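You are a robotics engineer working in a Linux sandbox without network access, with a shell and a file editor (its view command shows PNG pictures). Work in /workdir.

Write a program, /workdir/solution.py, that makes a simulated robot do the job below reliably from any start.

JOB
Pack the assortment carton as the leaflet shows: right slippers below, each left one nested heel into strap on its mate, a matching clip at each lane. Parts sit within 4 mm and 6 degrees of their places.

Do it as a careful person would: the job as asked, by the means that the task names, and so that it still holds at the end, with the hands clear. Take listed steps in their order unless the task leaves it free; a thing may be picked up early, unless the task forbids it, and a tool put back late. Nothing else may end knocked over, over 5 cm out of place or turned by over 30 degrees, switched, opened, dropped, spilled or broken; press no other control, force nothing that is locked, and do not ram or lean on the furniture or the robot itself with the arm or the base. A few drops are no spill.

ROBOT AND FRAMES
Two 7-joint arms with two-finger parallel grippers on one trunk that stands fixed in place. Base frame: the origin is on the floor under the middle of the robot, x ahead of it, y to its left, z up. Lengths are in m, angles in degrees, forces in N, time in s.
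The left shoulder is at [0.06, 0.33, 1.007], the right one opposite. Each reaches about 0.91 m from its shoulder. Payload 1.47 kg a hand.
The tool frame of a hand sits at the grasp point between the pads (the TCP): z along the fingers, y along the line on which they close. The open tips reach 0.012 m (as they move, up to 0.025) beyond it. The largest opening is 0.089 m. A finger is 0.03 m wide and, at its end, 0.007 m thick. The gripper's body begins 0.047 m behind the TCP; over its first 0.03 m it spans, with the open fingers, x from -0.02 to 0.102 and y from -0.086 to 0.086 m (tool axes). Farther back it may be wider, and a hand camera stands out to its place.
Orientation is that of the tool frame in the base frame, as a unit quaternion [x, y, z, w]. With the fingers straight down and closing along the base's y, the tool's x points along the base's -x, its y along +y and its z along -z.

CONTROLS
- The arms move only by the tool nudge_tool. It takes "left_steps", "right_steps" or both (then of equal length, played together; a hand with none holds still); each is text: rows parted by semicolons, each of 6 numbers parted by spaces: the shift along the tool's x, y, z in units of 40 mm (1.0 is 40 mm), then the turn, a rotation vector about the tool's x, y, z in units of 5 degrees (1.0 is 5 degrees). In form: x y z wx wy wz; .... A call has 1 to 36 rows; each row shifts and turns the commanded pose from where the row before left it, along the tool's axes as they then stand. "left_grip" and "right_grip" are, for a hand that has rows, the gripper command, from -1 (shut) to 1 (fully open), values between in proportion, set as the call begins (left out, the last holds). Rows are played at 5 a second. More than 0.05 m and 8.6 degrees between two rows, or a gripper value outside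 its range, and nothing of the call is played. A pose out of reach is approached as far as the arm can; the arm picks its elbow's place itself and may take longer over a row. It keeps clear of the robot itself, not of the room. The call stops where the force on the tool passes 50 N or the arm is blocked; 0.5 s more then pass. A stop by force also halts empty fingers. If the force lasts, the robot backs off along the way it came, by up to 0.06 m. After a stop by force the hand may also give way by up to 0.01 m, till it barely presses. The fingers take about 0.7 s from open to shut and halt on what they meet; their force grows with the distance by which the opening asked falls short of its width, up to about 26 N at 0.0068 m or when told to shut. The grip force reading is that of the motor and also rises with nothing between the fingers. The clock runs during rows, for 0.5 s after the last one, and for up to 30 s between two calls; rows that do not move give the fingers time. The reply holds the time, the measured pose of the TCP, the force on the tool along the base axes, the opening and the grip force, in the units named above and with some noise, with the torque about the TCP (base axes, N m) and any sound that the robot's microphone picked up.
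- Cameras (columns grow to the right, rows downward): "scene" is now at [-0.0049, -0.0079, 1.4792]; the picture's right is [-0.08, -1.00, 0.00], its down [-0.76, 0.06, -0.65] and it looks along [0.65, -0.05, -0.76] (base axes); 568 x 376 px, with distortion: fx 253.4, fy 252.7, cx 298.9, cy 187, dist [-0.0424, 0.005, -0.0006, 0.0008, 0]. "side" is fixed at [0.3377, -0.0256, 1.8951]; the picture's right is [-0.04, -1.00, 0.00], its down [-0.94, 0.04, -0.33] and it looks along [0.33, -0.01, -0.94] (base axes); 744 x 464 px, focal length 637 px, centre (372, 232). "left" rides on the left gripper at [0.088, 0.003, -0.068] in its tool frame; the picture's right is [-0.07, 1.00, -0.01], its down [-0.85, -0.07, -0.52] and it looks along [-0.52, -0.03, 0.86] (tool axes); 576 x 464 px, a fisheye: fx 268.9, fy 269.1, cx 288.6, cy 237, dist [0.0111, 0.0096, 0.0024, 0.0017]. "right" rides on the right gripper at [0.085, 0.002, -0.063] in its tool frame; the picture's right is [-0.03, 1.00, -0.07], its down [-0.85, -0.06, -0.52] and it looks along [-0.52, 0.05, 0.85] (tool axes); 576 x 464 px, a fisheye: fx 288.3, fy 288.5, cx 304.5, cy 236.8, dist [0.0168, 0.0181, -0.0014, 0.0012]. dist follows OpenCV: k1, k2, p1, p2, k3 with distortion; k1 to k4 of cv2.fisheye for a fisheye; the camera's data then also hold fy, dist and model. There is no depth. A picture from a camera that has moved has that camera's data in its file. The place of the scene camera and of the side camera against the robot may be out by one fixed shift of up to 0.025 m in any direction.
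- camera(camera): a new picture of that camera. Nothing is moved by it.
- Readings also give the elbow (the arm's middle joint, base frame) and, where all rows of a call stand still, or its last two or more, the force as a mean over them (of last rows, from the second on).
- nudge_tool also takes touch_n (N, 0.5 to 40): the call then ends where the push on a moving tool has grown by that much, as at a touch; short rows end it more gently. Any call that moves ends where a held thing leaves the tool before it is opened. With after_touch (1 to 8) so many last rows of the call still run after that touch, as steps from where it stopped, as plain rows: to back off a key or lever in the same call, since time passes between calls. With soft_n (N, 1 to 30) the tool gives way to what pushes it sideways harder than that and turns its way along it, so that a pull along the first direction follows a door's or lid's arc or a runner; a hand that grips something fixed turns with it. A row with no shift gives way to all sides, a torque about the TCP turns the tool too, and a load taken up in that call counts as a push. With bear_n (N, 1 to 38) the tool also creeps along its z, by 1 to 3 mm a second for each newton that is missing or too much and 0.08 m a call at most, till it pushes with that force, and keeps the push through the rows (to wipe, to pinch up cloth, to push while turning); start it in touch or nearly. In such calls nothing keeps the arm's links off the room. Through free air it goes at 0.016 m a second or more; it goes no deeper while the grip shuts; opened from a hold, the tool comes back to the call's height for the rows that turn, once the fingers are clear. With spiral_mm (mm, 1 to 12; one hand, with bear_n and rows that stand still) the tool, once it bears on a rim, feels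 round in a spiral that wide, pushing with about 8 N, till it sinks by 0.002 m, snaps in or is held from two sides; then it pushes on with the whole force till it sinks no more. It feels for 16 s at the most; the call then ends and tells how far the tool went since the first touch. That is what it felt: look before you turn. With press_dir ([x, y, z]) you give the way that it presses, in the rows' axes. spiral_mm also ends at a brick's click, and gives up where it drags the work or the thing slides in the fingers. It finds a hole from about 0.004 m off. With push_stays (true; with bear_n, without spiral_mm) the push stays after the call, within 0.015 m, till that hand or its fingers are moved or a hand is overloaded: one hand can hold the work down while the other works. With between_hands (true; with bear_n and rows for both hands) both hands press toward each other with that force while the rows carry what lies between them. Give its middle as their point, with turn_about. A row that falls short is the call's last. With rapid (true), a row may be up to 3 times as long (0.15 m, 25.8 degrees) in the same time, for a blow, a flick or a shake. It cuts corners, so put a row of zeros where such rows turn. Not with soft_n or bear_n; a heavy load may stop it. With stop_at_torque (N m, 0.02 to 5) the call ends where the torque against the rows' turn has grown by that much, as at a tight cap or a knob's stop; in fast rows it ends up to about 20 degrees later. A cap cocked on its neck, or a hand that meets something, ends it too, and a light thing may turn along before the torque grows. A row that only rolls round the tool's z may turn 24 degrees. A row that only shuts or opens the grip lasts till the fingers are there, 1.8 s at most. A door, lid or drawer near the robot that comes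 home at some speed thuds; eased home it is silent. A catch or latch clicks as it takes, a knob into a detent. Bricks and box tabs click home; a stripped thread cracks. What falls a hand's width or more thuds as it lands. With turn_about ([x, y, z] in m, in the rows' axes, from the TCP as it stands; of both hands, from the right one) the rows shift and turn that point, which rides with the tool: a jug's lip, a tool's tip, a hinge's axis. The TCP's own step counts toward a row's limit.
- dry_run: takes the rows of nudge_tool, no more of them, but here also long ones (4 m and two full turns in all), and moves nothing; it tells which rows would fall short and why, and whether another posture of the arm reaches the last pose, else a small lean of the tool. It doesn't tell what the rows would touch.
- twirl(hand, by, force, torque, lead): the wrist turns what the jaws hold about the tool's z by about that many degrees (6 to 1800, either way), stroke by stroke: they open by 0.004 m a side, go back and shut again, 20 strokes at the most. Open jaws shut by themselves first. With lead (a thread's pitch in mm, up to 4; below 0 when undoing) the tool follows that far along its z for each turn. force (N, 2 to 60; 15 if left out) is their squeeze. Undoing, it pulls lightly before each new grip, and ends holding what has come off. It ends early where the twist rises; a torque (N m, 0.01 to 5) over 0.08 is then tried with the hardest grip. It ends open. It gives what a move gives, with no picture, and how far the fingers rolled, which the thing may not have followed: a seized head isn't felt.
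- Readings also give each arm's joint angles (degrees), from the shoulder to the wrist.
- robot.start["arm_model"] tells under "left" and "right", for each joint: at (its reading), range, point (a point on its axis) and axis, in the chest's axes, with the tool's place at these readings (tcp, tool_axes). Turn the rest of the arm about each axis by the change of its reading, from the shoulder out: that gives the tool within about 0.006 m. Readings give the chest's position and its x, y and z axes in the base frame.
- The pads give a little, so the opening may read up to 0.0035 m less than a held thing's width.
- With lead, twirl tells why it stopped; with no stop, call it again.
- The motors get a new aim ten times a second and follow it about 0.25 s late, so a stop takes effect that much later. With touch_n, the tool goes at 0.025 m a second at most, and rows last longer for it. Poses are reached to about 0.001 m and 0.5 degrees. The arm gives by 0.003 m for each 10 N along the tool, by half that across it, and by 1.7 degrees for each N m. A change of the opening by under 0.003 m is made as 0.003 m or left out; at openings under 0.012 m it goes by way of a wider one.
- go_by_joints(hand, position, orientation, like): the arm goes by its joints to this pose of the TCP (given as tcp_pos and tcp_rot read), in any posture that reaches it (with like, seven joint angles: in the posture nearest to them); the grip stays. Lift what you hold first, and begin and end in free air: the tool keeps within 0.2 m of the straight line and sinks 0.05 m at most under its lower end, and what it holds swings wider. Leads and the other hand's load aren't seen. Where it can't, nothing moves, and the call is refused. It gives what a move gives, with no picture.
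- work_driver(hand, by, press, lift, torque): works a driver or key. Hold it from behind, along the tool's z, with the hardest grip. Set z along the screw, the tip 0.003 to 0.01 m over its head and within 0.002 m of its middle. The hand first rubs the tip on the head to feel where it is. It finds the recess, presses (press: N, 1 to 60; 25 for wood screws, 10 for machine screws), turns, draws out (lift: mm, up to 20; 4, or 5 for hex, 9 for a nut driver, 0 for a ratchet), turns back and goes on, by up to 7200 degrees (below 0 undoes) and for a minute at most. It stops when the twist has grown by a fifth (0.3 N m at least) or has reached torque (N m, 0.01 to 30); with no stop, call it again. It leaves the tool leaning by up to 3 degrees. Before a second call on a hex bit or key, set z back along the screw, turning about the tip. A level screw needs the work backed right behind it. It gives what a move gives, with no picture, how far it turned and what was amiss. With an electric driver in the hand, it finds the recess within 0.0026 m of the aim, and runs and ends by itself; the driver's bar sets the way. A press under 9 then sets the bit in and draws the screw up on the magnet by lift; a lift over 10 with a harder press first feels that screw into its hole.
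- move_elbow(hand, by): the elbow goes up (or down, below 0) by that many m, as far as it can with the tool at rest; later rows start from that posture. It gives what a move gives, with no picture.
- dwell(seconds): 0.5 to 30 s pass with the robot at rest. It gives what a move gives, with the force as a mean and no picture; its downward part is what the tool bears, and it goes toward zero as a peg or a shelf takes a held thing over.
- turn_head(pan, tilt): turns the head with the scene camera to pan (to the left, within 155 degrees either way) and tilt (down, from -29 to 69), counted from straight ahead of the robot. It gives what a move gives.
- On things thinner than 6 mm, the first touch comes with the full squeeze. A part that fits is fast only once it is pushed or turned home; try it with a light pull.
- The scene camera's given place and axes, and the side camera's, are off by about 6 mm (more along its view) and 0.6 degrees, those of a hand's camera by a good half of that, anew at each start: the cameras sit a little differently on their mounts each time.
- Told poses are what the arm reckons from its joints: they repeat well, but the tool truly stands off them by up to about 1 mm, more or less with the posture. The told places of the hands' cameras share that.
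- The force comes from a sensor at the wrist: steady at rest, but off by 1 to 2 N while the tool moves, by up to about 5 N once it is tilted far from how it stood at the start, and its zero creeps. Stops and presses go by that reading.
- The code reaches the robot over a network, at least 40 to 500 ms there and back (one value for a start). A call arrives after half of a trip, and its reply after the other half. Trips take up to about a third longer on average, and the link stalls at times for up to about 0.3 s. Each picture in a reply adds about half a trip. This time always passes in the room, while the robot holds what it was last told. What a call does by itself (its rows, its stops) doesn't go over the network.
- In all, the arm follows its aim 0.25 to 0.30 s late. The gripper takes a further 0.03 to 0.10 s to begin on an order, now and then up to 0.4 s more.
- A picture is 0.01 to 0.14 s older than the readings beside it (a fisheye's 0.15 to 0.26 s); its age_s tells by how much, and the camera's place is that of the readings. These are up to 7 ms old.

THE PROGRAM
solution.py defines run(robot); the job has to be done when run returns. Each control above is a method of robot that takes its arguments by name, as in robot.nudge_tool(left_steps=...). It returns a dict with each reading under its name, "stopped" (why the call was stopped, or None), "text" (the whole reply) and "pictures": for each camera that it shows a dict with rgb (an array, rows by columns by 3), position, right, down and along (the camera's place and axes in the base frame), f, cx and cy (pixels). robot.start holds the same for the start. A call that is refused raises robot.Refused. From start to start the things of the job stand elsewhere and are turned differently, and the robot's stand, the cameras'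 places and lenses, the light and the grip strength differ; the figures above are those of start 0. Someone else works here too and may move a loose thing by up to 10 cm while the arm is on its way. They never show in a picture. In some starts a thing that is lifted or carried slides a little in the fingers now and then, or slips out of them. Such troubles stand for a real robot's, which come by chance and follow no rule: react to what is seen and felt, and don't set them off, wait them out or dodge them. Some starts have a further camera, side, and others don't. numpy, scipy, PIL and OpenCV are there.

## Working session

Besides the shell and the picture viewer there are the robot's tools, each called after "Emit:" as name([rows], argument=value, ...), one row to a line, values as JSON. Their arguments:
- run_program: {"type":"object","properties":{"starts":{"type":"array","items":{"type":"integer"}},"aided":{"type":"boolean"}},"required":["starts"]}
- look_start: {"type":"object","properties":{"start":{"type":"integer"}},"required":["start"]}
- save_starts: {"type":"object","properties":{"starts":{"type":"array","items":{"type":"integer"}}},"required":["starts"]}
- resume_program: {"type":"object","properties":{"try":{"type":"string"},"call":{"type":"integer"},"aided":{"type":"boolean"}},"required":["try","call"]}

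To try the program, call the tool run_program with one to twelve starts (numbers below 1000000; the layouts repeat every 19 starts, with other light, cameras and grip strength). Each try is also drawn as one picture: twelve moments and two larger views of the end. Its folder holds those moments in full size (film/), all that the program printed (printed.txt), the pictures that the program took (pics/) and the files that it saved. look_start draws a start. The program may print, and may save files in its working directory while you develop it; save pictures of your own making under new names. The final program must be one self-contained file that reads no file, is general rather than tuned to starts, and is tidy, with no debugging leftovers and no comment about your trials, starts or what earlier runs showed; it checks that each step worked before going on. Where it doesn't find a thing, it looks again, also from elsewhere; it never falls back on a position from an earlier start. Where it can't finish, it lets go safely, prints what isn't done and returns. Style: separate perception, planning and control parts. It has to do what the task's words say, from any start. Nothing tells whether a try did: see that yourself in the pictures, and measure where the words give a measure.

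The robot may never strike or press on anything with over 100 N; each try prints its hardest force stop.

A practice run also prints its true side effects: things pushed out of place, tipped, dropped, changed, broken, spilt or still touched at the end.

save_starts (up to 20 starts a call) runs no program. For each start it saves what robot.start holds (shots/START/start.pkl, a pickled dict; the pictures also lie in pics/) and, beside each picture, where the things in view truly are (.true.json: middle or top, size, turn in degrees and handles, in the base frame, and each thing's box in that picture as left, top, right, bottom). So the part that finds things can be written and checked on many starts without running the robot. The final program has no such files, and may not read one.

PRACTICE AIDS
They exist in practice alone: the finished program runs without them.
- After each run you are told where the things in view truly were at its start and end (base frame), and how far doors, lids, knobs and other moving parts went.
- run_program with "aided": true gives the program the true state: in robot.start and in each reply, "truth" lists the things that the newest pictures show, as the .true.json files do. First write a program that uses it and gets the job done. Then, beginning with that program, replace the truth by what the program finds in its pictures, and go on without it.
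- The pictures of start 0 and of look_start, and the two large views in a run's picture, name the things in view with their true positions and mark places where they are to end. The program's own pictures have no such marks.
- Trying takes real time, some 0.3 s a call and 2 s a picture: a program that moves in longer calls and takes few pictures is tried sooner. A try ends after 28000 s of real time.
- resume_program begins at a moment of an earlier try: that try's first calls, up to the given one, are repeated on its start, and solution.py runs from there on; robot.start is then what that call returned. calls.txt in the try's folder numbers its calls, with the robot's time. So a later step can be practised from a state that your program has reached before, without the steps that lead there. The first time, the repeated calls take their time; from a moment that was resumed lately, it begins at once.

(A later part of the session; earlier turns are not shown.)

```bash
cd /workdir && cat build && cat lg && wc -l src/*.py dev/spy.py && cat src/10_geometry.py src/15_shapes.py
```

```text
#!/bin/bash
# ./build dev | final
cd /workdir
if [ "$1" = final ]; then cat src/*.py | grep -v '#dev$' > solution.py; else cat src/*.py dev/spy.py $2 > solution.py; fi
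python -m py_compile solution.py && wc -l solution.py
#!/bin/bash
d=$(ls -d /workdir/runs/*_start${1:-*} | tail -1); cut -c1-${2:-170} $d/log.txt | sed 's/  */ /g'
  129 src/10_geometry.py
  159 src/15_shapes.py
   58 src/20_view.py
  166 src/25_fit.py
  198 src/30_find.py
  191 src/40_plan.py
  129 src/60_arm.py
  362 src/70_job.py
   49 dev/spy.py
 1441 total
"""Packs the assortment carton: end pieces, dividers, right slippers, left slippers, clips.

Lengths are in mm and angles in degrees; only View and Arm deal in the robot's metres.
The parts' measures are those of a set of scale 1. The set's true scale is taken from the carton.
"""
import collections
import copy
import functools
import itertools

import cv2
import numpy as np
from scipy.interpolate import CubicSpline
from scipy.optimize import linear_sum_assignment
from scipy.spatial.transform import Rotation

# ======================================================================================================
# Geometry
# ======================================================================================================

X, Y, Z = np.eye(3)


def vec(*values):
    return np.array(values, float)


def unit(v):
    return v / (np.linalg.norm(v, axis=-1, keepdims=True) + 1e-12)


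def wrap(angle, period=360):
    return (angle + period / 2) % period - period / 2


def sin(angle):
    return np.sin(np.radians(angle))


def cos(angle):
    return np.cos(np.radians(angle))


def bearing(v):
    return np.degrees(np.arctan2(v[1], v[0]))


def turn(rotation_vector):
    return cv2.Rodrigues(np.radians(rotation_vector))[0]


def angle_of(R):
    return np.degrees(np.arccos(np.clip((np.trace(R) - 1) / 2, -1, 1)))


class Pose:
    """A rigid frame. `a @ b` chains two frames, `a(points)` maps points out of the frame."""

    def __init__(self, p=(0, 0, 0), R=None, yaw=0):
        self.p = np.array(p, float)
        self.R = turn(Z * yaw) if R is None else R

    def __matmul__(self, other):
        return Pose(self(other.p), self.R @ other.R)

    def __call__(self, points):
        return np.asarray(points, float) @ self.R.T + self.p

    @property
    def inverse(self):
        return Pose(-self.p @ self.R, self.R.T)

    @property
    def yaw(self):
        return bearing(self.R[:, 0])

    @property
    def tilt(self):
        return np.degrees(np.arccos(np.clip(self.R[2, 2], -1, 1)))

    def shifted(self, by):
        return Pose(self.p + by, self.R)

    def turned(self, rotation_vector, about=None):
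        R, about = turn(rotation_vector), self.p if about is None else about
        return Pose(about + R @ (self.p - about), R @ self.R)


class Box:
    def __init__(self, pose, low, high):
        self.pose, self.low, self.high = pose, vec(*low), vec(*high)

    def distance(self, points):
        """Signed distance of each point: below zero inside the box."""
        local = self.pose.inverse(points)
        out = np.maximum(self.low - local, local - self.high)
        return np.linalg.norm(np.maximum(out, 0), axis=-1) + np.minimum(out.max(-1), 0)

    def hides(self, eye, points, margin):
        """Whether the box, grown by the margin, stands between the eye and each point."""
        inward = self.pose.inverse
        origin = inward(eye)
        ray = inward(points) - origin + 1e-9
        a, b = (self.low - margin - origin) / ray, (self.high + margin - origin) / ray
        return np.maximum(np.minimum(a, b).max(-1), 0) < np.minimum(np.maximum(a, b).min(-1), 1)


def hand_rotation(heading, lean=(0, 0)):
    """The hand with its camera side toward `heading`, the fingers leaning off the vertical toward (x, y)."""
    return turn(vec(lean[1], -lean[0], 0)) @ turn(Z * heading) @ np.diag([1.0, -1.0, -1.0])


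def heading_and_lean(R):
    lean = unit(R[:2, 2]) * np.degrees(np.arccos(np.clip(-R[2, 2], -1, 1)))
    return bearing(turn(vec(-lean[1], lean[0], 0)) @ R[:, 0]), lean


def finger_reach(opening):
    """How far the fingertips stand beyond the TCP at this opening."""
    return np.sqrt(55.0 ** 2 - (opening / 2 - 9) ** 2) - 30.07


def at_tips(point, R, opening):
    """The TCP pose that puts the middle between the fingertips on the point."""
    return Pose(point - R[:, 2] * finger_reach(opening), R)


class Trouble(Exception):
    """A step did not go as planned."""


# ======================================================================================================
# The parts
# ======================================================================================================

CARTON_SIZE, WALL, FLOOR = vec(280.1, 297.6, 68.5), 3.3, 4.0
END_PIECE_SIZE, GROOVE = vec(290.0, 15.3, 46.0), 9.3
DIVIDER_SIZE = vec(260.0, 3.0, 57.0)
SLIPPER_SIZE, FOOTBED = vec(61.0, 154.0, 46.0), 14.0
CLIP_SIZE = vec(32.0, 10.0, 25.0)
LANE_PITCH = 73.4
RACK_FLOOR = 5.0

# A right slipper with its toe toward +y: the sole's outline, its wall as (inset, height at the heel, height at
# the toe), and the strap's arches at the rear, in the middle and at the front.
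SOLE = ((0.1, -77.4), (16.6, -72.2), (24.7, -54.4), (26.0, -25.2), (29.4, 4.7), (29.9, 34.9),
        (24.0, 58.2), (11.0, 71.8), (-3.1, 75.3), (-18.2, 70.5), (-27.9, 55.6), (-30.3, 29.7),
        (-27.6, 0.2), (-23.7, -28.0), (-24.7, -54.5), (-16.7, -72.5))
SOLE_WALL = ((4.8, 0.4, 2.4), (0.2, 2.9, 4.1), (0.0, 14.1, 11.5), (0.5, 17.2, 15.3))
STRAP = (((-27.3, -3.8, 18.2), (-25.0, 2.9, 34.7), (-14.2, 4.7, 43.6), (-0.1, 5.5, 45.5),
          (13.6, 4.9, 43.1), (24.1, 3.6, 34.4), (28.1, -4.3, 18.6)),
         ((-29.6, 30.0, 17.0), (-25.4, 29.8, 27.6), (-13.6, 29.6, 34.8), (-0.1, 29.8, 37.5),
          (12.7, 29.4, 33.5), (24.0, 30.0, 27.3), (29.0, 30.0, 16.8)),
         ((-26.5, 57.8, 15.9), (-22.3, 55.5, 23.3), (-11.9, 53.9, 27.3), (0.0, 52.6, 28.0),
          (11.0, 51.7, 26.6), (21.5, 50.8, 22.5), (25.9, 51.0, 16.2)))


def dotted(line, spacing=3.0):
    """Evenly spaced points along a polyline, with its direction at each."""
    line = np.asarray(line, float)
    steps = np.diff(line, axis=0)
    length = np.r_[0, np.cumsum(np.linalg.norm(steps, axis=1))]
    count = max(1, int(length[-1] / spacing))
    at = (np.arange(count) + 0.5) * length[-1] / count
    index = np.searchsorted(length, at) - 1
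    directions = unit(steps[index])
    return line[index] + directions * (at - length[index])[:, None], directions


def closed(loop):
    return np.concatenate([loop, loop[:1]])


def corners(size):
    return np.array(list(itertools.product((-0.5, 0.5), (-0.5, 0.5), (0, 1)))) * size


def top_loop(size):
    """The top face's edge, anticlockwise."""
    return closed(vec((-0.5, -0.5, 1), (0.5, -0.5, 1), (0.5, 0.5, 1), (-0.5, 0.5, 1)) * size)


class Shape:
    """The edges by which a thing is seen. Its origin is the middle of its underside.

    plan: level loops that are searched for. If `lit`, they bound a top face that is lighter than what is beside it.
    solids: convex point sets whose joint silhouette shows. creases: (line, direction from which it shows).
    """

    def __init__(self, size, plan, lit=False, solids=(), creases=(), period=180, spacing=3.0):
        self.size, self.lit, self.solids, self.period, self.spacing = size, lit, solids, period, spacing
        self.plan = [np.concatenate(part) for part in zip(*(dotted(loop, spacing) for loop in plan))]
        self.creases = [dotted(line, spacing) + (facing,) for line, facing in creases]

    def edges(self, eye):
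        """Points, directions and `lit` marks of the edges that show from the eye."""
        found = [self.plan] if self.lit and eye[2] > self.size[2] else []
        lit_count = sum(len(points) for points, _ in found)
        for points, directions, facing in self.creases:
            shown = (eye - points) @ facing > 0
            found.append((points[shown], directions[shown]))
        forward = unit(Z * self.size[2] / 2 - eye)
        across = np.linalg.svd(forward[None])[2][1:]

        def flat(points):
            return ((points - eye) @ across.T / ((points - eye) @ forward)[:, None]).astype(np.float32)

        rims = [closed(solid[cv2.convexHull(flat(solid), returnPoints=False)[:, 0]]) for solid in self.solids]
        for rim in rims:
            points, directions = dotted(rim, self.spacing)
            shown = points[:, 2] < self.size[2] + (-2 if lit_count else 2)
            for other in (flat(r) for r in rims if r is not rim):
                inward = unit(np.diff(other, axis=0))[:, ::-1] * (-1, 1)
                shown &= ((flat(points)[:, None] - other[:-1]) * inward).sum(-1).min(1) < 0
            found.append((points[shown], directions[shown]))
        points, directions = (np.concatenate(part) for part in zip(*found))
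        return points, directions, np.arange(len(points)) < lit_count


def end_piece_shape():
    """Its three grooves face -y."""
    loop, (_, thickness, height) = top_loop(END_PIECE_SIZE), END_PIECE_SIZE
    notches = [(k * LANE_PITCH + dx * GROOVE, dy * GROOVE - thickness / 2, height)
               for k in (-1, 0, 1) for dx, dy in ((-0.5, 0), (-0.5, 1), (0.5, 1), (0.5, 0))]
    return Shape(END_PIECE_SIZE, [np.r_[loop[:1], notches, loop[1:]]], True, [corners(END_PIECE_SIZE)], period=360)


def slipper_shape(mirror):
    curve = CubicSpline(np.arange(len(SOLE) + 1), closed(vec(*SOLE)), bc_type='periodic')
    at = np.arange(0, len(SOLE), 0.25)
    outline, inward = curve(at), unit(curve(at, 1))[:, ::-1] * (-1, 1)
    flip = vec(mirror, 1, 1)
    rings = [np.c_[outline + inward * inset, np.interp(outline[:, 1], (-77, 77), heights)] * flip
             for inset, *heights in SOLE_WALL]
    rear, middle, front = (CubicSpline(np.arange(7), arch)(np.linspace(0, 6, 19)) * flip for arch in STRAP)
    creases = [(rear[3:-3], vec(0, 1, 0.2)), (rear[3:-3] * (0.92, 1, 0.94), vec(0, -1, -0.2)),
               (front[3:-3], vec(0, -1, 0.2)), (front[3:-3] * (0.94, 1, 0.92), vec(0, 1, -0.2))]
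    return Shape(SLIPPER_SIZE, [closed(rings[2])], False, [np.concatenate(rings), np.r_[rear, middle, front]],
                 creases, period=360)


def plain_block(size):
    return Shape(size, [top_loop(size)], False, [corners(size)], [(top_loop(size), Z)], spacing=1.5)


CARTON = Shape(CARTON_SIZE, [top_loop(CARTON_SIZE), top_loop(CARTON_SIZE - 2 * WALL * (X + Y))[::-1]], True,
               spacing=6.0)
END_PIECE = end_piece_shape()
DIVIDER = Shape(DIVIDER_SIZE, [top_loop(DIVIDER_SIZE)], True, [corners(DIVIDER_SIZE)])
SLIPPERS = RIGHT_SLIPPER, LEFT_SLIPPER = slipper_shape(1), slipper_shape(-1)
CLIP = plain_block(CLIP_SIZE)


class Thing:
    """A shape at a pose, with how well it matched the pictures (0 to 1)."""

    def __init__(self, shape, pose, scale, match=0.0):
        self.shape, self.pose, self.scale, self.match = shape, pose, scale, match
        self.lane = None

    def at(self, *point):
        """A point given in the measures of a set of scale 1."""
        return self.pose(vec(*point) * self.scale)

    @property
    def middle(self):
        return self.at(0, 0, self.shape.size[2] / 2)

    def moved(self, pose):
        thing = copy.copy(self)
        thing.pose = pose
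        return thing

    def box(self, low=None, high=None):
        if low is None:
            low, high = corners(self.shape.size)[[0, -1]]
        return Box(self.pose, vec(*low) * self.scale, vec(*high) * self.scale)

    def boxes(self):
        """The room that it takes up."""
        if self.shape is CARTON:
            x, y, z = corners(CARTON_SIZE)[-1]
            return [self.box((-x, -y, 0), (WALL - x, y, z)), self.box((x - WALL, -y, 0), (x, y, z)),
                    self.box((-x, -y, 0), (x, WALL - y, z)), self.box((-x, y - WALL, 0), (x, y, z))]
        if self.shape in SLIPPERS:
            return [self.box((-27, -75, 0), (27, 75, 17)), self.box((-29, 0, 0), (29, 55, 30)),
                    self.box((-21, 4, 0), (21, 32, 45))]
        return [self.box()]
```

```bash
cd /workdir && cat src/20_view.py src/25_fit.py
```

```text
# ======================================================================================================
# Perception
# ======================================================================================================

SEEN = 0.45                     # the least match at which a thing counts as seen
PRINT_SHIFT = vec(-0.03, 0.04)  # the tint of a thing against that of its print on the leaflet's warm paper


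class View:
    """One picture of a hand's fisheye camera, with the pose and opening of the hand that took it."""

    def __init__(self, picture, hand, opening):
        axes = np.array([picture['right'], picture['down'], picture['along']], float).T
        self.told = Pose(1000 * vec(*picture['position']), Rotation.from_matrix(axes).as_matrix())
        self.pose, self.hand, self.opening = self.told, hand, opening
        self.cast = np.zeros(2)
        self.focal = vec(picture['f'], picture['fy'])
        self.centre = vec(picture['cx'], picture['cy']) - 0.5
        self.lens = np.r_[picture['dist'][3::-1], 1.0]
        self.image = cv2.GaussianBlur(np.asarray(picture['rgb'], np.float32), (0, 0), 0.6)

    def corrected(self, mount_error):
        view = copy.copy(self)
        view.pose = self.told @ mount_error
        return view

    def project(self, points):
        q = (points - self.pose.p) @ self.pose.R
        radius = np.hypot(q[..., 0], q[..., 1]) + 1e-9
        angle = np.arctan2(radius, q[..., 2])
        return q[..., :2] * (angle * np.polyval(self.lens, angle ** 2) / radius)[..., None] * self.focal + self.centre

    def sample(self, pixels, how=cv2.INTER_LINEAR):
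        grid = pixels.astype(np.float32).reshape(-1, pixels.shape[-2], 2)
        return cv2.remap(self.image, grid, None, how, borderMode=cv2.BORDER_REPLICATE).reshape(*pixels.shape[:-1], 3)

    def shows(self, points, screens=()):
        """Whether each point is in the picture, hidden neither by the hand nor by one of the boxes."""
        pixels = self.project(points)
        size = vec(*self.image.shape[1::-1])
        seen = np.all((pixels > 6) & (pixels < size - 7), -1) & (np.linalg.norm(pixels - size / 2, axis=-1) < 300)
        for box in hand_boxes(self.hand, self.opening) + list(screens):
            seen &= ~box.hides(self.pose.p, points, 1.0)
        return seen


def hand_boxes(hand, opening):
    """Fingers, knuckles, links and palm of a hand."""
    tip, inner = finger_reach(opening), opening / 2
    boxes = [Box(hand, (-32, -54, -130), (32, 54, -45))]
    for side in (Pose(), Pose(yaw=180)):
        boxes += [Box(hand @ side, (-15, inner, tip - 42), (15, inner + 7, tip)),
                  Box(hand @ side, (-8, inner, tip - 42), (8, inner + 13, tip - 5)),
                  Box(hand @ side, (-17, inner, tip - 54), (17, inner + 19, tip - 36)),
                  Box(hand @ side, (-17, 0, -50), (17, inner + 46, tip - 50))]
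    return boxes


def freedom(shift=(0, 0, 0), turns=(0, 0, 0), percent=0, mount_shift=0, mount_turn=0):
    """The spreads of what a fit may change, along the thing's axes. The last is the blur that widens light faces."""
    return np.r_[shift, turns, percent, [mount_shift] * 3, [mount_turn] * 3, 0.2]


ON_LEVEL = freedom((20, 20, 0.1), (0, 0, 10))
UPRIGHT = freedom((20, 20, 5), (0, 0, 10))
ANY_POSE = freedom((20, 20, 5), (5, 5, 10))
ANY_SIZE = freedom((20, 20, 20), (0, 0, 10), 5)
WITH_MOUNT = freedom((20, 20, 20), (0, 0, 10), 5, 4, 0.6)
MOUNT_ONLY = freedom(mount_shift=4, mount_turn=0.6)


def nearest_edges(view, points, directions, lit, reach):
    """Looks across each projected edge point for the best edge within `reach` pixels.

    Returns the normals in the picture, the edges' offsets along them and the edges' strengths (0 to 1).
    """
    pixels = view.project(points)
    along = unit(view.project(points + directions) - pixels)
    normals = along[:, ::-1] * (1, -1)
    offsets = np.arange(-reach - 1, reach + 1.1, 0.5)
    lines = pixels[:, None] + offsets[:, None] * normals[:, None]
    colours = view.sample(np.stack([lines + k * along[:, None] for k in (-1, 0, 1)]), cv2.INTER_CUBIC).mean(0)
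    change = colours[:, 2:] - colours[:, :-2]
    hue_change = change - change.mean(-1, keepdims=True)
    slope = np.where(lit[:, None], change @ vec(1.6, 0.6, -0.8), np.linalg.norm(change + 1.5 * hue_change, axis=-1))
    slope /= 1 + colours.mean((1, 2))[:, None] / 100
    before, here, after, offsets = slope[:, :-2], slope[:, 1:-1], slope[:, 2:], offsets[2:-2]
    peaks = np.where((here > before) & (here >= after), np.maximum(here, 0), 0)
    best = np.arange(len(points)), np.argmax(peaks * np.exp(-0.7 * (offsets / reach) ** 2), axis=1)
    fraction = (before[best] - after[best]) / np.minimum(before[best] - 2 * here[best] + after[best], -1e-6)
    return normals, offsets[best[1]] + 0.25 * np.clip(fraction, -1, 1), peaks[best] ** 2 / (peaks[best] ** 2 + 16)


def edge_evidence(thing, view, screens, reach):
    points, directions, lit = thing.shape.edges(thing.pose.inverse(view.pose.p) / thing.scale)
    placed = thing.pose(points * thing.scale)
    seen = view.shows(placed, screens)
    if seen.sum() < 5:
        return None
    placed, directions, lit = placed[seen], directions[seen] @ thing.pose.R.T, lit[seen]
    return (placed, lit) + nearest_edges(view, placed, directions, lit, reach)


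def match_of(thing, views, screens=()):
    """The share of the thing's visible edges that the pictures confirm."""
    votes = [np.zeros(10)]
    for view in views:
        evidence = edge_evidence(thing, view, screens, 3)
        if evidence:
            points, _, _, offsets, strengths = evidence
            tolerance = np.hypot(0.6, 0.5 * view.focal[0] / np.linalg.norm(points - view.pose.p, axis=1))
            votes.append(strengths * np.exp(-0.5 * (offsets / tolerance) ** 2))
    return np.concatenate(votes).mean()


def fit(thing, views, spread, screens=(), reaches=(6, 4, 3, 2, 2)):
    """Moves the thing until its edges lie on those of the pictures.

    Returns the thing and the views; these have changed if the spread lets the camera's mount change.
    """
    free = np.flatnonzero(spread)
    total = np.zeros(len(free))
    thing, views = copy.copy(thing), [copy.copy(view) for view in views]
    for reach in reaches:
        rows, errors, weights = [], [], []
        pivot, axes = thing.middle, thing.pose.R
        for view in views:
            evidence = edge_evidence(thing, view, screens, reach)
            if not evidence:
                continue
            points, lit, normals, offsets, strengths = evidence
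            gain = ((view.project(points + 0.1 * np.eye(3)[:, None]) - view.project(points)) * normals).sum(-1).T * 10
            rows.append(np.c_[gain @ axes, np.radians(np.cross(points - pivot, gain)) @ axes,
                              ((points - pivot) * gain).sum(1) / 100, -gain @ view.pose.R,
                              -np.radians(np.cross(points - view.pose.p, gain)) @ view.pose.R, lit][:, free])
            errors.append(offsets)
            weights.append(strengths)
        if not rows:
            break
        rows, errors, weights = np.concatenate(rows), np.concatenate(errors), np.concatenate(weights)
        step = np.zeros(len(free))
        for width in reach * vec(0.8, 0.5, 0.3, 0.2, 0.2):
            weighted = rows.T * weights / (1 + ((errors - rows @ step) / width) ** 2) ** 2
            step = np.linalg.solve(weighted @ rows + np.diag(spread[free] ** -2.0),
                                   weighted @ errors - total / spread[free] ** 2)
        total[:-1] += step[:-1]
        change = np.zeros(len(spread))
        change[free] = step
        thing.pose = thing.pose.shifted((thing.pose.p - pivot) * change[6] / 100)
        thing.pose = thing.pose.turned(axes @ change[3:6], pivot).shifted(axes @ change[:3])
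        thing.scale *= 1 + change[6] / 100
        for view in views:
            view.pose = view.pose @ Pose(change[7:10], turn(change[10:13]))
    thing.match = match_of(thing, views, screens)
    return thing, views


class Chart:
    """A level grid over a stretch of the table, on which the pictures' edges are laid over each other."""

    def __init__(self, views, low, high, height, cell):
        self.low, self.cell, self.height = vec(*low), cell, height
        x, y = np.meshgrid(*(np.arange(a, b, cell) for a, b in zip(low, high)), indexing='ij')
        points = np.stack([x, y, np.full_like(x, height)], -1)
        edges, count = 0, 0.3
        for view in views:
            seen = cv2.resize(view.shows(points[::4, ::4]).astype(np.float32), x.shape[::-1])[..., None] > 0.99
            picture = cv2.GaussianBlur(view.sample(view.project(points)), (0, 0), 0.6)
            gain = 1 / (1 + picture.mean(-1, keepdims=True) / 100)
            gx, gy = (g * gain for g in np.gradient(picture + 1.5 * (picture - picture.mean(-1, keepdims=True)),
                                                    axis=(0, 1)))
            energy = (gx ** 2 + gy ** 2).sum(-1, keepdims=True) + 80
            light = np.stack([gx[..., 0], gy[..., 0]], -1)
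            edges = edges + seen * np.dstack([np.dstack([(gx ** 2 - gy ** 2).sum(-1), 2 * (gx * gy).sum(-1)]) / energy,
                                              light / np.sqrt((light ** 2).sum(-1, keepdims=True) + 30)])
            count = count + seen
        self.edges = (edges / count).astype(np.float32)

    def search(self, shape, scale, count, blur, yaws=None):
        """The places where the shape's plan fits best."""
        points, directions = shape.plan
        radius = np.linalg.norm(points[:, :2], axis=1).max() * scale
        if yaws is None:
            yaws = np.arange(0, shape.period, min(10, np.degrees(1.6 * max(blur, self.cell) / radius)))
        layers = cv2.split(cv2.GaussianBlur(self.edges, (0, 0), blur / self.cell))[2 * shape.lit:][:2]
        half = int(radius / self.cell) + 2
        best, best_yaw = np.full(layers[0].shape, -1, np.float32), np.zeros(layers[0].shape)
        for yaw in yaws:
            R = turn(Z * yaw)
            cells, (dx, dy, _) = (points @ R.T)[:, :2] * scale / self.cell + half, R @ directions.T
            score = 0
            for layer, weights in zip(layers, (-dy, dx) if shape.lit else (dy ** 2 - dx ** 2, -2 * dx * dy)):
                kernel = np.zeros((2 * half + 1,) * 2, np.float32)
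                for corner in itertools.product((0, 1), repeat=2):
                    near = cells.astype(int) + corner
                    np.add.at(kernel, tuple(near.T), weights * (1 - abs(near - cells)).prod(1) / len(points))
                score = score + cv2.filter2D(layer, -1, kernel, borderType=cv2.BORDER_CONSTANT)
            best_yaw[score > best] = yaw
            best = np.maximum(best, score)
        peaks = np.argwhere((best == cv2.dilate(best, np.ones((7, 7)))) & (best > 0.05))
        peaks = peaks[np.argsort(-best[tuple(peaks.T)])[:count]]
        return [Thing(shape, Pose(np.r_[self.low + peak * self.cell, self.height - points[0, 2] * scale],
                                  yaw=best_yaw[tuple(peak)]), scale, best[tuple(peak)]) for peak in peaks]


def best_of(things):
    return max(things, key=lambda thing: thing.match, default=None)


def find_carton(views):
    """The carton, of unknown size and at an unknown height, and the error in the mount of the views' camera."""
    guesses = []
    for rim in np.arange(770, 845, 8):
        chart = Chart(views, (420, -380), (1000, 330), rim, 3.0)
        for scale in (0.94, 0.97, 1.0, 1.03, 1.06):
            guesses += chart.search(plain_block(CARTON_SIZE), scale, 2, 3.0, np.arange(-16, 17, 2))
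    fits = []
    for guess in sorted(guesses, key=lambda thing: -thing.match)[:8]:
        carton, _ = fit(Thing(CARTON, guess.pose, guess.scale), views, ANY_SIZE, reaches=(6, 5))
        fits.append(fit(carton, views, WITH_MOUNT, reaches=(5, 4, 3, 3, 2, 2)))
    carton, views = max(fits, key=lambda found: found[0].match)
    return carton, views[0].told.inverse @ views[0].pose
```

```bash
cd /workdir && cat src/30_find.py src/40_plan.py
```

```text
def overlap(a, b):
    """Whether two things would stand in each other."""
    core = np.array([a.at(*(t * a.shape.size * (a.shape.size == a.shape.size.max())) + Z * a.shape.size[2] / 4)
                     for t in np.linspace(-0.4, 0.4, 17)])
    return any(box.distance(core).min() < min(a.shape.size) / 4 + 2 for box in b.boxes())


def slid_into_place(thing, views, screens):
    """A long thin thing matches nearly as well when it is off along its length, so all such places are tried."""
    places = [thing.moved(thing.pose @ Pose(X * by)) for by in range(-100, 101, 8)]
    ranked = sorted(places, key=lambda place: -match_of(place, views, screens))
    return best_of(fit(place, views, ON_LEVEL, screens)[0] for place in [thing] + ranked[:2])


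def find_things(shapes, views, low, high, floors, scale, others, tries):
    """Things of these shapes that stand upright on one of the floor heights between `low` and `high`, best first."""
    shape, guesses, fits = shapes[0], [], []
    cell = 1.5 if shape is CLIP else 2.0 if shape.lit else 3.0
    margin = shape.size.max() * 0.55
    screens = [box for thing in others for box in thing.boxes()]
    for floor in floors:
        chart = Chart(views, vec(*low) - margin, vec(*high) + margin, floor + shape.plan[0][0, 2] * scale, cell)
        guesses += chart.search(shape, scale, 12 * tries, cell * 0.8)
    kept = []
    for guess in sorted(guesses, key=lambda thing: -thing.match):
        if len(kept) < tries and not any(overlap(guess, thing) for thing in others + kept):
            kept.append(guess)
    for guess in kept:
        poses = [Pose(np.r_[guess.pose.p[:2], floor], yaw=guess.pose.yaw + yaw)
                 for yaw in range(0, shape.period, 180) for floor in floors]
        thing = best_of(fit(Thing(kind, pose, scale), views, ON_LEVEL, screens)[0] for kind in shapes for pose in poses)
        fits.append(slid_into_place(thing, views, screens) if shape is DIVIDER and thing.match > 0.3 else thing)
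    found = []
    for thing in sorted(fits, key=lambda thing: -thing.match):
        if not any(overlap(thing, other) for other in others + found):
            found.append(thing)
    return found


def tint(colours):
    """The median colour without its brightness: the logarithms of red and of blue against green."""
    logs = np.log(np.reshape(colours, (-1, 3)) + 4)
    return np.median(logs[:, ::2] - logs[:, 1:2], axis=0)


def tints_of(thing, views, screens=()):
    """The tint of the thing's upper side in each view that shows it."""
    height = {CARTON: FLOOR, RIGHT_SLIPPER: FOOTBED, LEFT_SLIPPER: FOOTBED}.get(thing.shape, thing.shape.size[2])
    spots = np.array([thing.at(*(thing.shape.size[:2] * share), height)
                      for share in itertools.product(np.linspace(-0.2, 0.2, 7), repeat=2)])
    shown = [(view, spots[view.shows(spots, screens)]) for view in views]
    return np.array([tint(view.sample(view.project(points))) - view.cast
                     for view, points in shown if len(points) > 15]).reshape(-1, 2)


def read_leaflet(view):
    """Finds the leaflet's picture of the packed carton from above.

    Returns the lanes' tints from left to right and the rays to the picture's corners, or None.
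    """
    u, v = np.meshgrid(np.linspace(-1.2, 1.2, 720), np.linspace(-0.9, 0.9, 540))
    rays = np.dstack([u, v, np.ones_like(u)]) @ view.pose.R.T
    picture = view.sample(view.project(view.pose.p + rays))
    light = picture.min(-1)
    best, best_contrast = None, 0.25
    for share in (0.85, 0.7, 0.55):
        ink = cv2.morphologyEx((light < share * np.percentile(light, 92)).astype(np.uint8), cv2.MORPH_OPEN,
                               np.ones((5, 5)))
        for contour in cv2.findContours(ink, cv2.RETR_LIST, cv2.CHAIN_APPROX_SIMPLE)[0]:
            quad = np.float32([contour[np.argmax(contour[:, 0] @ way), 0]
                               for way in ((-1, -1), (1, -1), (1, 1), (-1, 1))])
            area = cv2.contourArea(quad)
            if area < 1500 or abs(cv2.contourArea(contour) / area - 1) > 0.12:
                continue
            warp = cv2.getPerspectiveTransform(quad, np.float32([(0, 0), (100, 0), (100, 100), (0, 100)]))
            panel = cv2.warpPerspective(picture, warp, (100, 100))
            lanes = np.stack([panel[:, middle - 4:middle + 4] for middle in (13, 38, 62, 87)])
            profile = np.log(lanes.mean((2, 3)) + 4)
            straps = np.maximum(profile[:, 23:31].mean(1), profile[:, 69:77].mean(1))
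            contrast = (profile[:, 40:60].mean(1) - straps).min()
            tints = np.array([tint(lane[40:60]) for lane in lanes]) - view.cast
            distinct = min(np.linalg.norm(a - b) for a, b in itertools.combinations(tints, 2)) > 0.08
            if distinct and contrast > best_contrast:
                best, best_contrast = (tints, unit(rays[tuple(quad.astype(int).T[::-1])])), contrast
    return best


def leaflet_box(eyes, corner_rays):
    """The room that the leaflet takes up, from where its lower right picture is seen to be."""
    across = np.eye(3) - np.einsum('vci,vcj->vcij', corner_rays, corner_rays)
    a, b, c, d = np.linalg.solve(across.sum(0), np.einsum('vcij,vj->ci', across, eyes)[..., None])[..., 0]
    right = unit((b + c - a - d) * (1, 1, 0))
    normal = unit(np.cross(right, a + b - c - d))
    pose = Pose((a + b + c + d) / 4, np.c_[right, np.cross(normal, right), normal])
    return Box(pose, (-390, -75, -12), (68, 270, 2))


def refit(thing, views, spread, screens, shifts):
    """Fits from several starting points, for a thing that may have shifted."""
    starts = [thing.moved(thing.pose.shifted(by)) for by in shifts]
    return best_of(fit(start, views, spread, screens)[0] for start in starts)


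def around(radius):
    return [vec(0, 0, 0)] + [radius * vec(cos(a), sin(a), 0) for a in range(0, 360, 60)]


class Bench:
    """What is known of the carton, the leaflet and the parts."""

    def __init__(self, carton):
        self.carton, self.scale, self.table = carton, carton.scale, carton.pose.p[2]
        self.parts, self.leaflet, self.lane_tints = [], None, None

    def boxes(self, *but):
        return [box for thing in [self.carton] + self.parts if thing not in but for box in thing.boxes()]

    def local(self, point):
        """The point in the carton's frame, in the measures of a set of scale 1."""
        return self.carton.pose.inverse(point) / self.scale

    def area_of(self, thing):
        """0 in the carton, 1 to its left, -1 to its right."""
        where = self.local(thing.pose.p)[:2]
        return 0 if np.all(abs(where) < CARTON_SIZE[:2] / 2 + 4) else int(np.sign(where[1]))

    def take_leaflet(self, views):
        """Takes the lanes' colours from the leaflet, if two of the views agree on them."""
        reads = [(view.pose.p,) + read for view, read in zip(views, map(read_leaflet, views)) if read]
        for (eye_a, tints_a, rays_a), (eye_b, tints_b, rays_b) in itertools.combinations(reads, 2):
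            if abs(tints_a - tints_b).max() < 0.08:
                self.lane_tints = (tints_a + tints_b) / 2
                self.leaflet = leaflet_box(np.array([eye_a, eye_b]), np.array([rays_a, rays_b]))
                return True
        return False

    def lane_by_colour(self, thing, views, screens):
        """The lane whose colour the thing has, or None. Things are a little paler than their print."""
        tints = tints_of(thing, views, screens)
        if not len(tints):
            return None
        middle = self.lane_tints.mean(0)
        misses = np.linalg.norm(middle + 0.75 * (self.lane_tints - middle) + PRINT_SHIFT - np.median(tints, 0), axis=1)
        return int(np.argmin(misses)) if misses.min() < 0.22 else None

    def take_stock(self, views, area, low, high):
        """Replaces what is known of the parts in an area beside the carton by what the views show."""
        found = [thing for thing in self.parts if self.area_of(thing) != area]
        for shapes, floors, tries in (((END_PIECE,), [0], 4), ((DIVIDER,), [0, RACK_FLOOR], 5), (SLIPPERS, [0], 8),
                                      ((CLIP,), [0], 10)):
            others = [self.carton] + found
            screens = [box for thing in others for box in thing.boxes()]
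            floors = self.table + self.scale * vec(*floors)
            for thing in find_things(shapes, views, low, high, floors, self.scale, others, tries):
                beyond_corner = abs(self.local(thing.pose.p))[:2] - CARTON_SIZE[:2] / 2
                on_bracket = beyond_corner.max() < 15 and beyond_corner.min() > -40
                if thing.match < SEEN or self.area_of(thing) != area or on_bracket:
                    continue
                if not thing.shape.lit:
                    thing.lane = self.lane_by_colour(thing, views, screens)
                if thing.shape.lit or thing.lane is not None:
                    found.append(thing)
        self.parts = sorted_out(found)

    def track_carton(self, views, radius=0):
        """Follows the carton, which has some play between its brackets, with all that is in it."""
        inside = [thing for thing in self.parts if self.area_of(thing) == 0]
        shifts = around(radius) if radius else [vec(0, 0, 0)]
        carton = refit(self.carton, views, ON_LEVEL, self.boxes(self.carton), shifts)
        note('carton', '%.2f' % carton.match, carton.pose.p - self.carton.pose.p, '%.2f' % (carton.pose.yaw - self.carton.pose.yaw))  #dev
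        if carton.match > SEEN and np.linalg.norm(carton.pose.p - self.carton.pose.p) < 2 * radius + 3:
            for thing in inside:
                thing.pose = carton.pose @ self.carton.pose.inverse @ thing.pose
            self.carton.pose = carton.pose

    def track(self, part, views, radius=3, spread=ON_LEVEL):
        """Follows a part that should be about where it was. Returns whether it was found there."""
        screens = self.boxes(part)
        found = refit(part, views, spread, screens, around(radius))
        if part.shape is DIVIDER and self.area_of(part):
            found = slid_into_place(found, views, screens)
        note('track', name(part), '%.2f' % found.match, (found.pose.p - part.pose.p) @ part.pose.R, versus(found, views[-1]))  #dev
        if found.match < SEEN:
            return False
        part.pose, part.match = found.pose, found.match
        return True


def sorted_out(things):
    """Keeps the best matches of as many things as a set has."""
    kept = []
    for thing in sorted(things, key=lambda thing: -thing.match):
        alike = sum(other.shape is thing.shape and other.lane == thing.lane for other in kept)
        if alike < {END_PIECE: 2, DIVIDER: 3}.get(thing.shape, 1):
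            kept.append(thing)
    return kept


# ======================================================================================================
# Planning
# ======================================================================================================

SLIPPER_OFFSET = 32.8  # from the carton's middle, along the lane
NEST_HEIGHT = 21.0     # the left slipper's underside, on the rim of its mate's sole
CLIP_SLOT = 16.0
STRAP_MIDDLE, STRAP_REAR = 29.7, 5.0


class Place:
    """Where a part belongs, in the carton's frame."""

    def __init__(self, name, shape, lane, point, yaw):
        self.name, self.shape, self.lane, self.point, self.yaw = name, shape, lane, vec(*point), yaw

    def pose(self, bench, offset=(0, 0, 0), yaw=0):
        return bench.carton.pose @ Pose((self.point + offset) * bench.scale, yaw=self.yaw + yaw)

    def takes(self, part):
        return part.shape is self.shape and part.lane == self.lane

    def error(self, bench, part):
        """How far the part is from this place, and by what angle it is turned."""
        wanted = part.moved(self.pose(bench))
        angle = min(angle_of(wanted.pose.R.T @ part.pose.R @ turn(Z * yaw)) for yaw in (0, part.shape.period))
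        return np.linalg.norm(part.middle - wanted.middle), angle

    def holds(self, bench, part, distance=3.5, angle=5.0):
        return self.takes(part) and np.all(np.less(self.error(bench, part), (distance, angle)))


def packing_list():
    """The leaflet's steps, in their order. Lanes count from the left."""
    end = CARTON_SIZE[0] / 2 - WALL - END_PIECE_SIZE[1] / 2
    places = [Place('far end piece', END_PIECE, None, (end, 0, FLOOR), -90),
              Place('near end piece', END_PIECE, None, (-end, 0, FLOOR), 90)]
    for name, k in (('right', -1), ('middle', 0), ('left', 1)):
        places.append(Place(f'{name} divider', DIVIDER, None, (0, k * LANE_PITCH, FLOOR), 0))
    for name, shape, x, z, yaw in (('right slipper', RIGHT_SLIPPER, SLIPPER_OFFSET, FLOOR, -90),
                                   ('left slipper', LEFT_SLIPPER, -SLIPPER_OFFSET, NEST_HEIGHT, 90),
                                   ('clip', CLIP, (WALL - CARTON_SIZE[0]) / 2, CARTON_SIZE[2] - CLIP_SLOT, 90)):
        for lane in range(4):
            places.append(Place(f'{name} of lane {lane + 1}', shape, lane, (x, (1.5 - lane) * LANE_PITCH, z), yaw))
    return places


class Reach:
    """What one arm can reach."""

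    def __init__(self, sign):
        self.shoulder = vec(60, 330 * sign, 1007)

    def azimuth(self, point):
        return bearing(point - self.shoulder)

    def outward(self, point):
        return unit((point - self.shoulder) * (1, 1, 0))

    def slack(self, pose):
        """How much farther the arm could stretch with its TCP at this pose."""
        wrist = (pose((0, 0, -247)) - self.shoulder) @ pose.R
        return 649 - np.hypot(wrist[2], np.hypot(*wrist[:2]) - 76)

    def twist(self, pose):
        """How far the hand's camera side is turned from pointing away from the shoulder."""
        return wrap(heading_and_lean(pose.R)[0] - self.azimuth(pose.p))

    def covers(self, pose, slack=6):
        return self.slack(pose) > slack and abs(self.twist(pose)) < 142

    def nearest(self, pose):
        """The pose, drawn toward the shoulder as far as is needed."""
        for _ in range(150):
            if self.slack(pose) > 4:
                break
            pose = pose.shifted(-2 * self.outward(pose.p))
        return pose


class Grasp:
    """A way to hold a part: the hand's pose in the part's frame, and the openings to enter and to hold with."""

    def __init__(self, tips, heading, lean, width, entry, shut, cost):
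        self.local = Pose(yaw=heading) @ at_tips(tips, hand_rotation(0, (lean, 0)), width)
        self.lean, self.width, self.entry, self.shut, self.cost = lean, width, entry, shut, cost


def grasps_for(part):
    """All of them close along the part's y and lean along its x."""
    scale, (_, width, height) = part.scale, part.shape.size * part.scale
    for heading, lean in itertools.product((0, 180), range(0, 51, 5)):
        rise = 15 * sin(lean)
        if part.shape is END_PIECE and lean <= 30:
            for along in (0, -25, 25):
                yield Grasp(vec(along, 0, height - 23), heading, lean, width, width + 9, 0, lean + abs(along))
        elif part.shape is DIVIDER:
            for along in (0, -20, -40):
                yield Grasp(vec(along + 8, 0, height - 20), heading, lean, width, 15, 0, abs(lean - 35) - along)
        elif part.shape is CLIP:
            for depth in (15, 10):
                tips = vec(rise * 0.6, 0, max(height - depth, 4 + rise))
                yield Grasp(tips, heading, lean, width, width + 9, 0, lean + 2 * (15 - depth))
        elif part.shape in SLIPPERS:
            tips = vec(11 * min(1, lean / 25), STRAP_MIDDLE * scale, (FOOTBED + 2.5) * scale + rise)
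            yield Grasp(tips, heading, lean, 48 * scale, 62 * scale, 48 * scale, lean)


@functools.lru_cache
def hand_points(opening):
    """Points all through the hand and its camera, in the tool's frame."""
    points = []
    for box in hand_boxes(Pose(), opening) + [Box(Pose(), (32, -25, -110), (104, 25, -46))]:
        axes = [np.linspace(a, b, min(8, int((b - a) / 5) + 2)) for a, b in zip(box.low, box.high)]
        points.append(box.pose(list(itertools.product(*axes))))
    return np.concatenate(points)


def clearance(bench, hand, opening, *but):
    """The gap between the hand and whatever is nearest, leaving out the things named."""
    points = hand(hand_points(round(opening)))
    near = [box for box in bench.boxes(*but) + [bench.leaflet] if box.distance(hand.p) < 170]
    return min([points[:, 2].min() - bench.table] + [box.distance(points).min() for box in near])


Carry = collections.namedtuple('Carry', 'cost arm grasp goal')


def carries(bench, arms, part, goals, max_lean=50, start=None):
    """The ways for an arm to take the part to one of the goals, best first.

    A goal is a cost and a pose in the carton's frame. The part is taken where it is, or else at `start`.
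    """
    found = []
    for arm, grasp in itertools.product(arms, grasps_for(part)):
        taking = (start or part.pose) @ grasp.local
        if grasp.lean > max_lean or not arm.reach.covers(taking):
            continue
        room = None
        for cost, goal in goals:
            leaving = bench.carton.pose @ goal @ grasp.local
            if not (arm.reach.covers(leaving) and arm.reach.covers(leaving.shifted(Z * 75), 4)):
                continue
            room = clearance(bench, taking, grasp.entry, part) if room is None else room
            gap = min(room, clearance(bench, leaving, grasp.entry, part))
            if gap > -3:
                found.append(Carry(cost + grasp.cost + 15 * max(0, 3 - gap), arm, grasp, goal))
    return sorted(found, key=lambda carry: carry.cost)


def landings(place, scale):
    """The poses at which the hand may let go of the part for this place; the rest of the way it is pushed."""
    x, y, z = place.point
    if place.shape is END_PIECE:
        options = [(abs(x - at) / 5 + (abs(place.yaw + skew) > 90), at, skew)
                   for at in range(-55, 40, 15) for skew in (-25, 25)]
    elif place.shape is RIGHT_SLIPPER:
        options = [(0, -20, 0), (2, -30, 0), (6, -38, 0)]
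    else:
        options = [(0, x, yaw) for yaw in range(0, 360, place.shape.period)]
    return [(cost, Pose(vec(at, y, z) * scale, yaw=place.yaw + yaw)) for cost, at, yaw in options]


def resting_places(bench, part):
    """Where a slipper can wait for another grip: across the tops of two dividers."""
    goals = []
    for x, side, yaw, skew in itertools.product((-60, -25, 5, 25), (-1, 1), (0, 180), (0, -20, 20)):
        centre = vec(x, side * LANE_PITCH / 2, FLOOR + DIVIDER_SIZE[2]) * bench.scale
        goal = Pose(centre, yaw=yaw + skew) @ Pose(-6 * Y)
        sole = (bench.carton.pose @ goal)(part.shape.plan[0] * (1, 1, 0) * bench.scale)
        straps = [box for other in bench.parts if other is not part and other.shape in SLIPPERS for box in other.boxes()]
        if all(box.distance(sole * (1 - t) + sole.mean(0) * t).min() > 4 for box in straps for t in (0, 0.4, 0.8)):
            goals.append((abs(skew) / 2 + (x + 60) / 20, goal))
    return goals


def plan_carry(bench, arms, part, place):
    """The next carry of the part toward its place, and whether it is the last one. (None, False) if there is none."""
    goals, max_lean = landings(place, bench.scale), 15 if part.shape in SLIPPERS else 50
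    direct = carries(bench, arms, part, goals, max_lean)
    if direct or part.shape not in SLIPPERS:
        return (direct[0], True) if direct else (None, False)
    rests = []
    for cost, goal in resting_places(bench, part):
        onward = carries(bench, arms, part, goals, max_lean - 5, bench.carton.pose @ goal)
        if onward:
            rests.append((cost + 2 * onward[0].cost, goal))
    staged = carries(bench, arms, part, sorted(rests, key=lambda rest: rest[0])[:24], 45)
    return (staged[0] if staged else None), False
```

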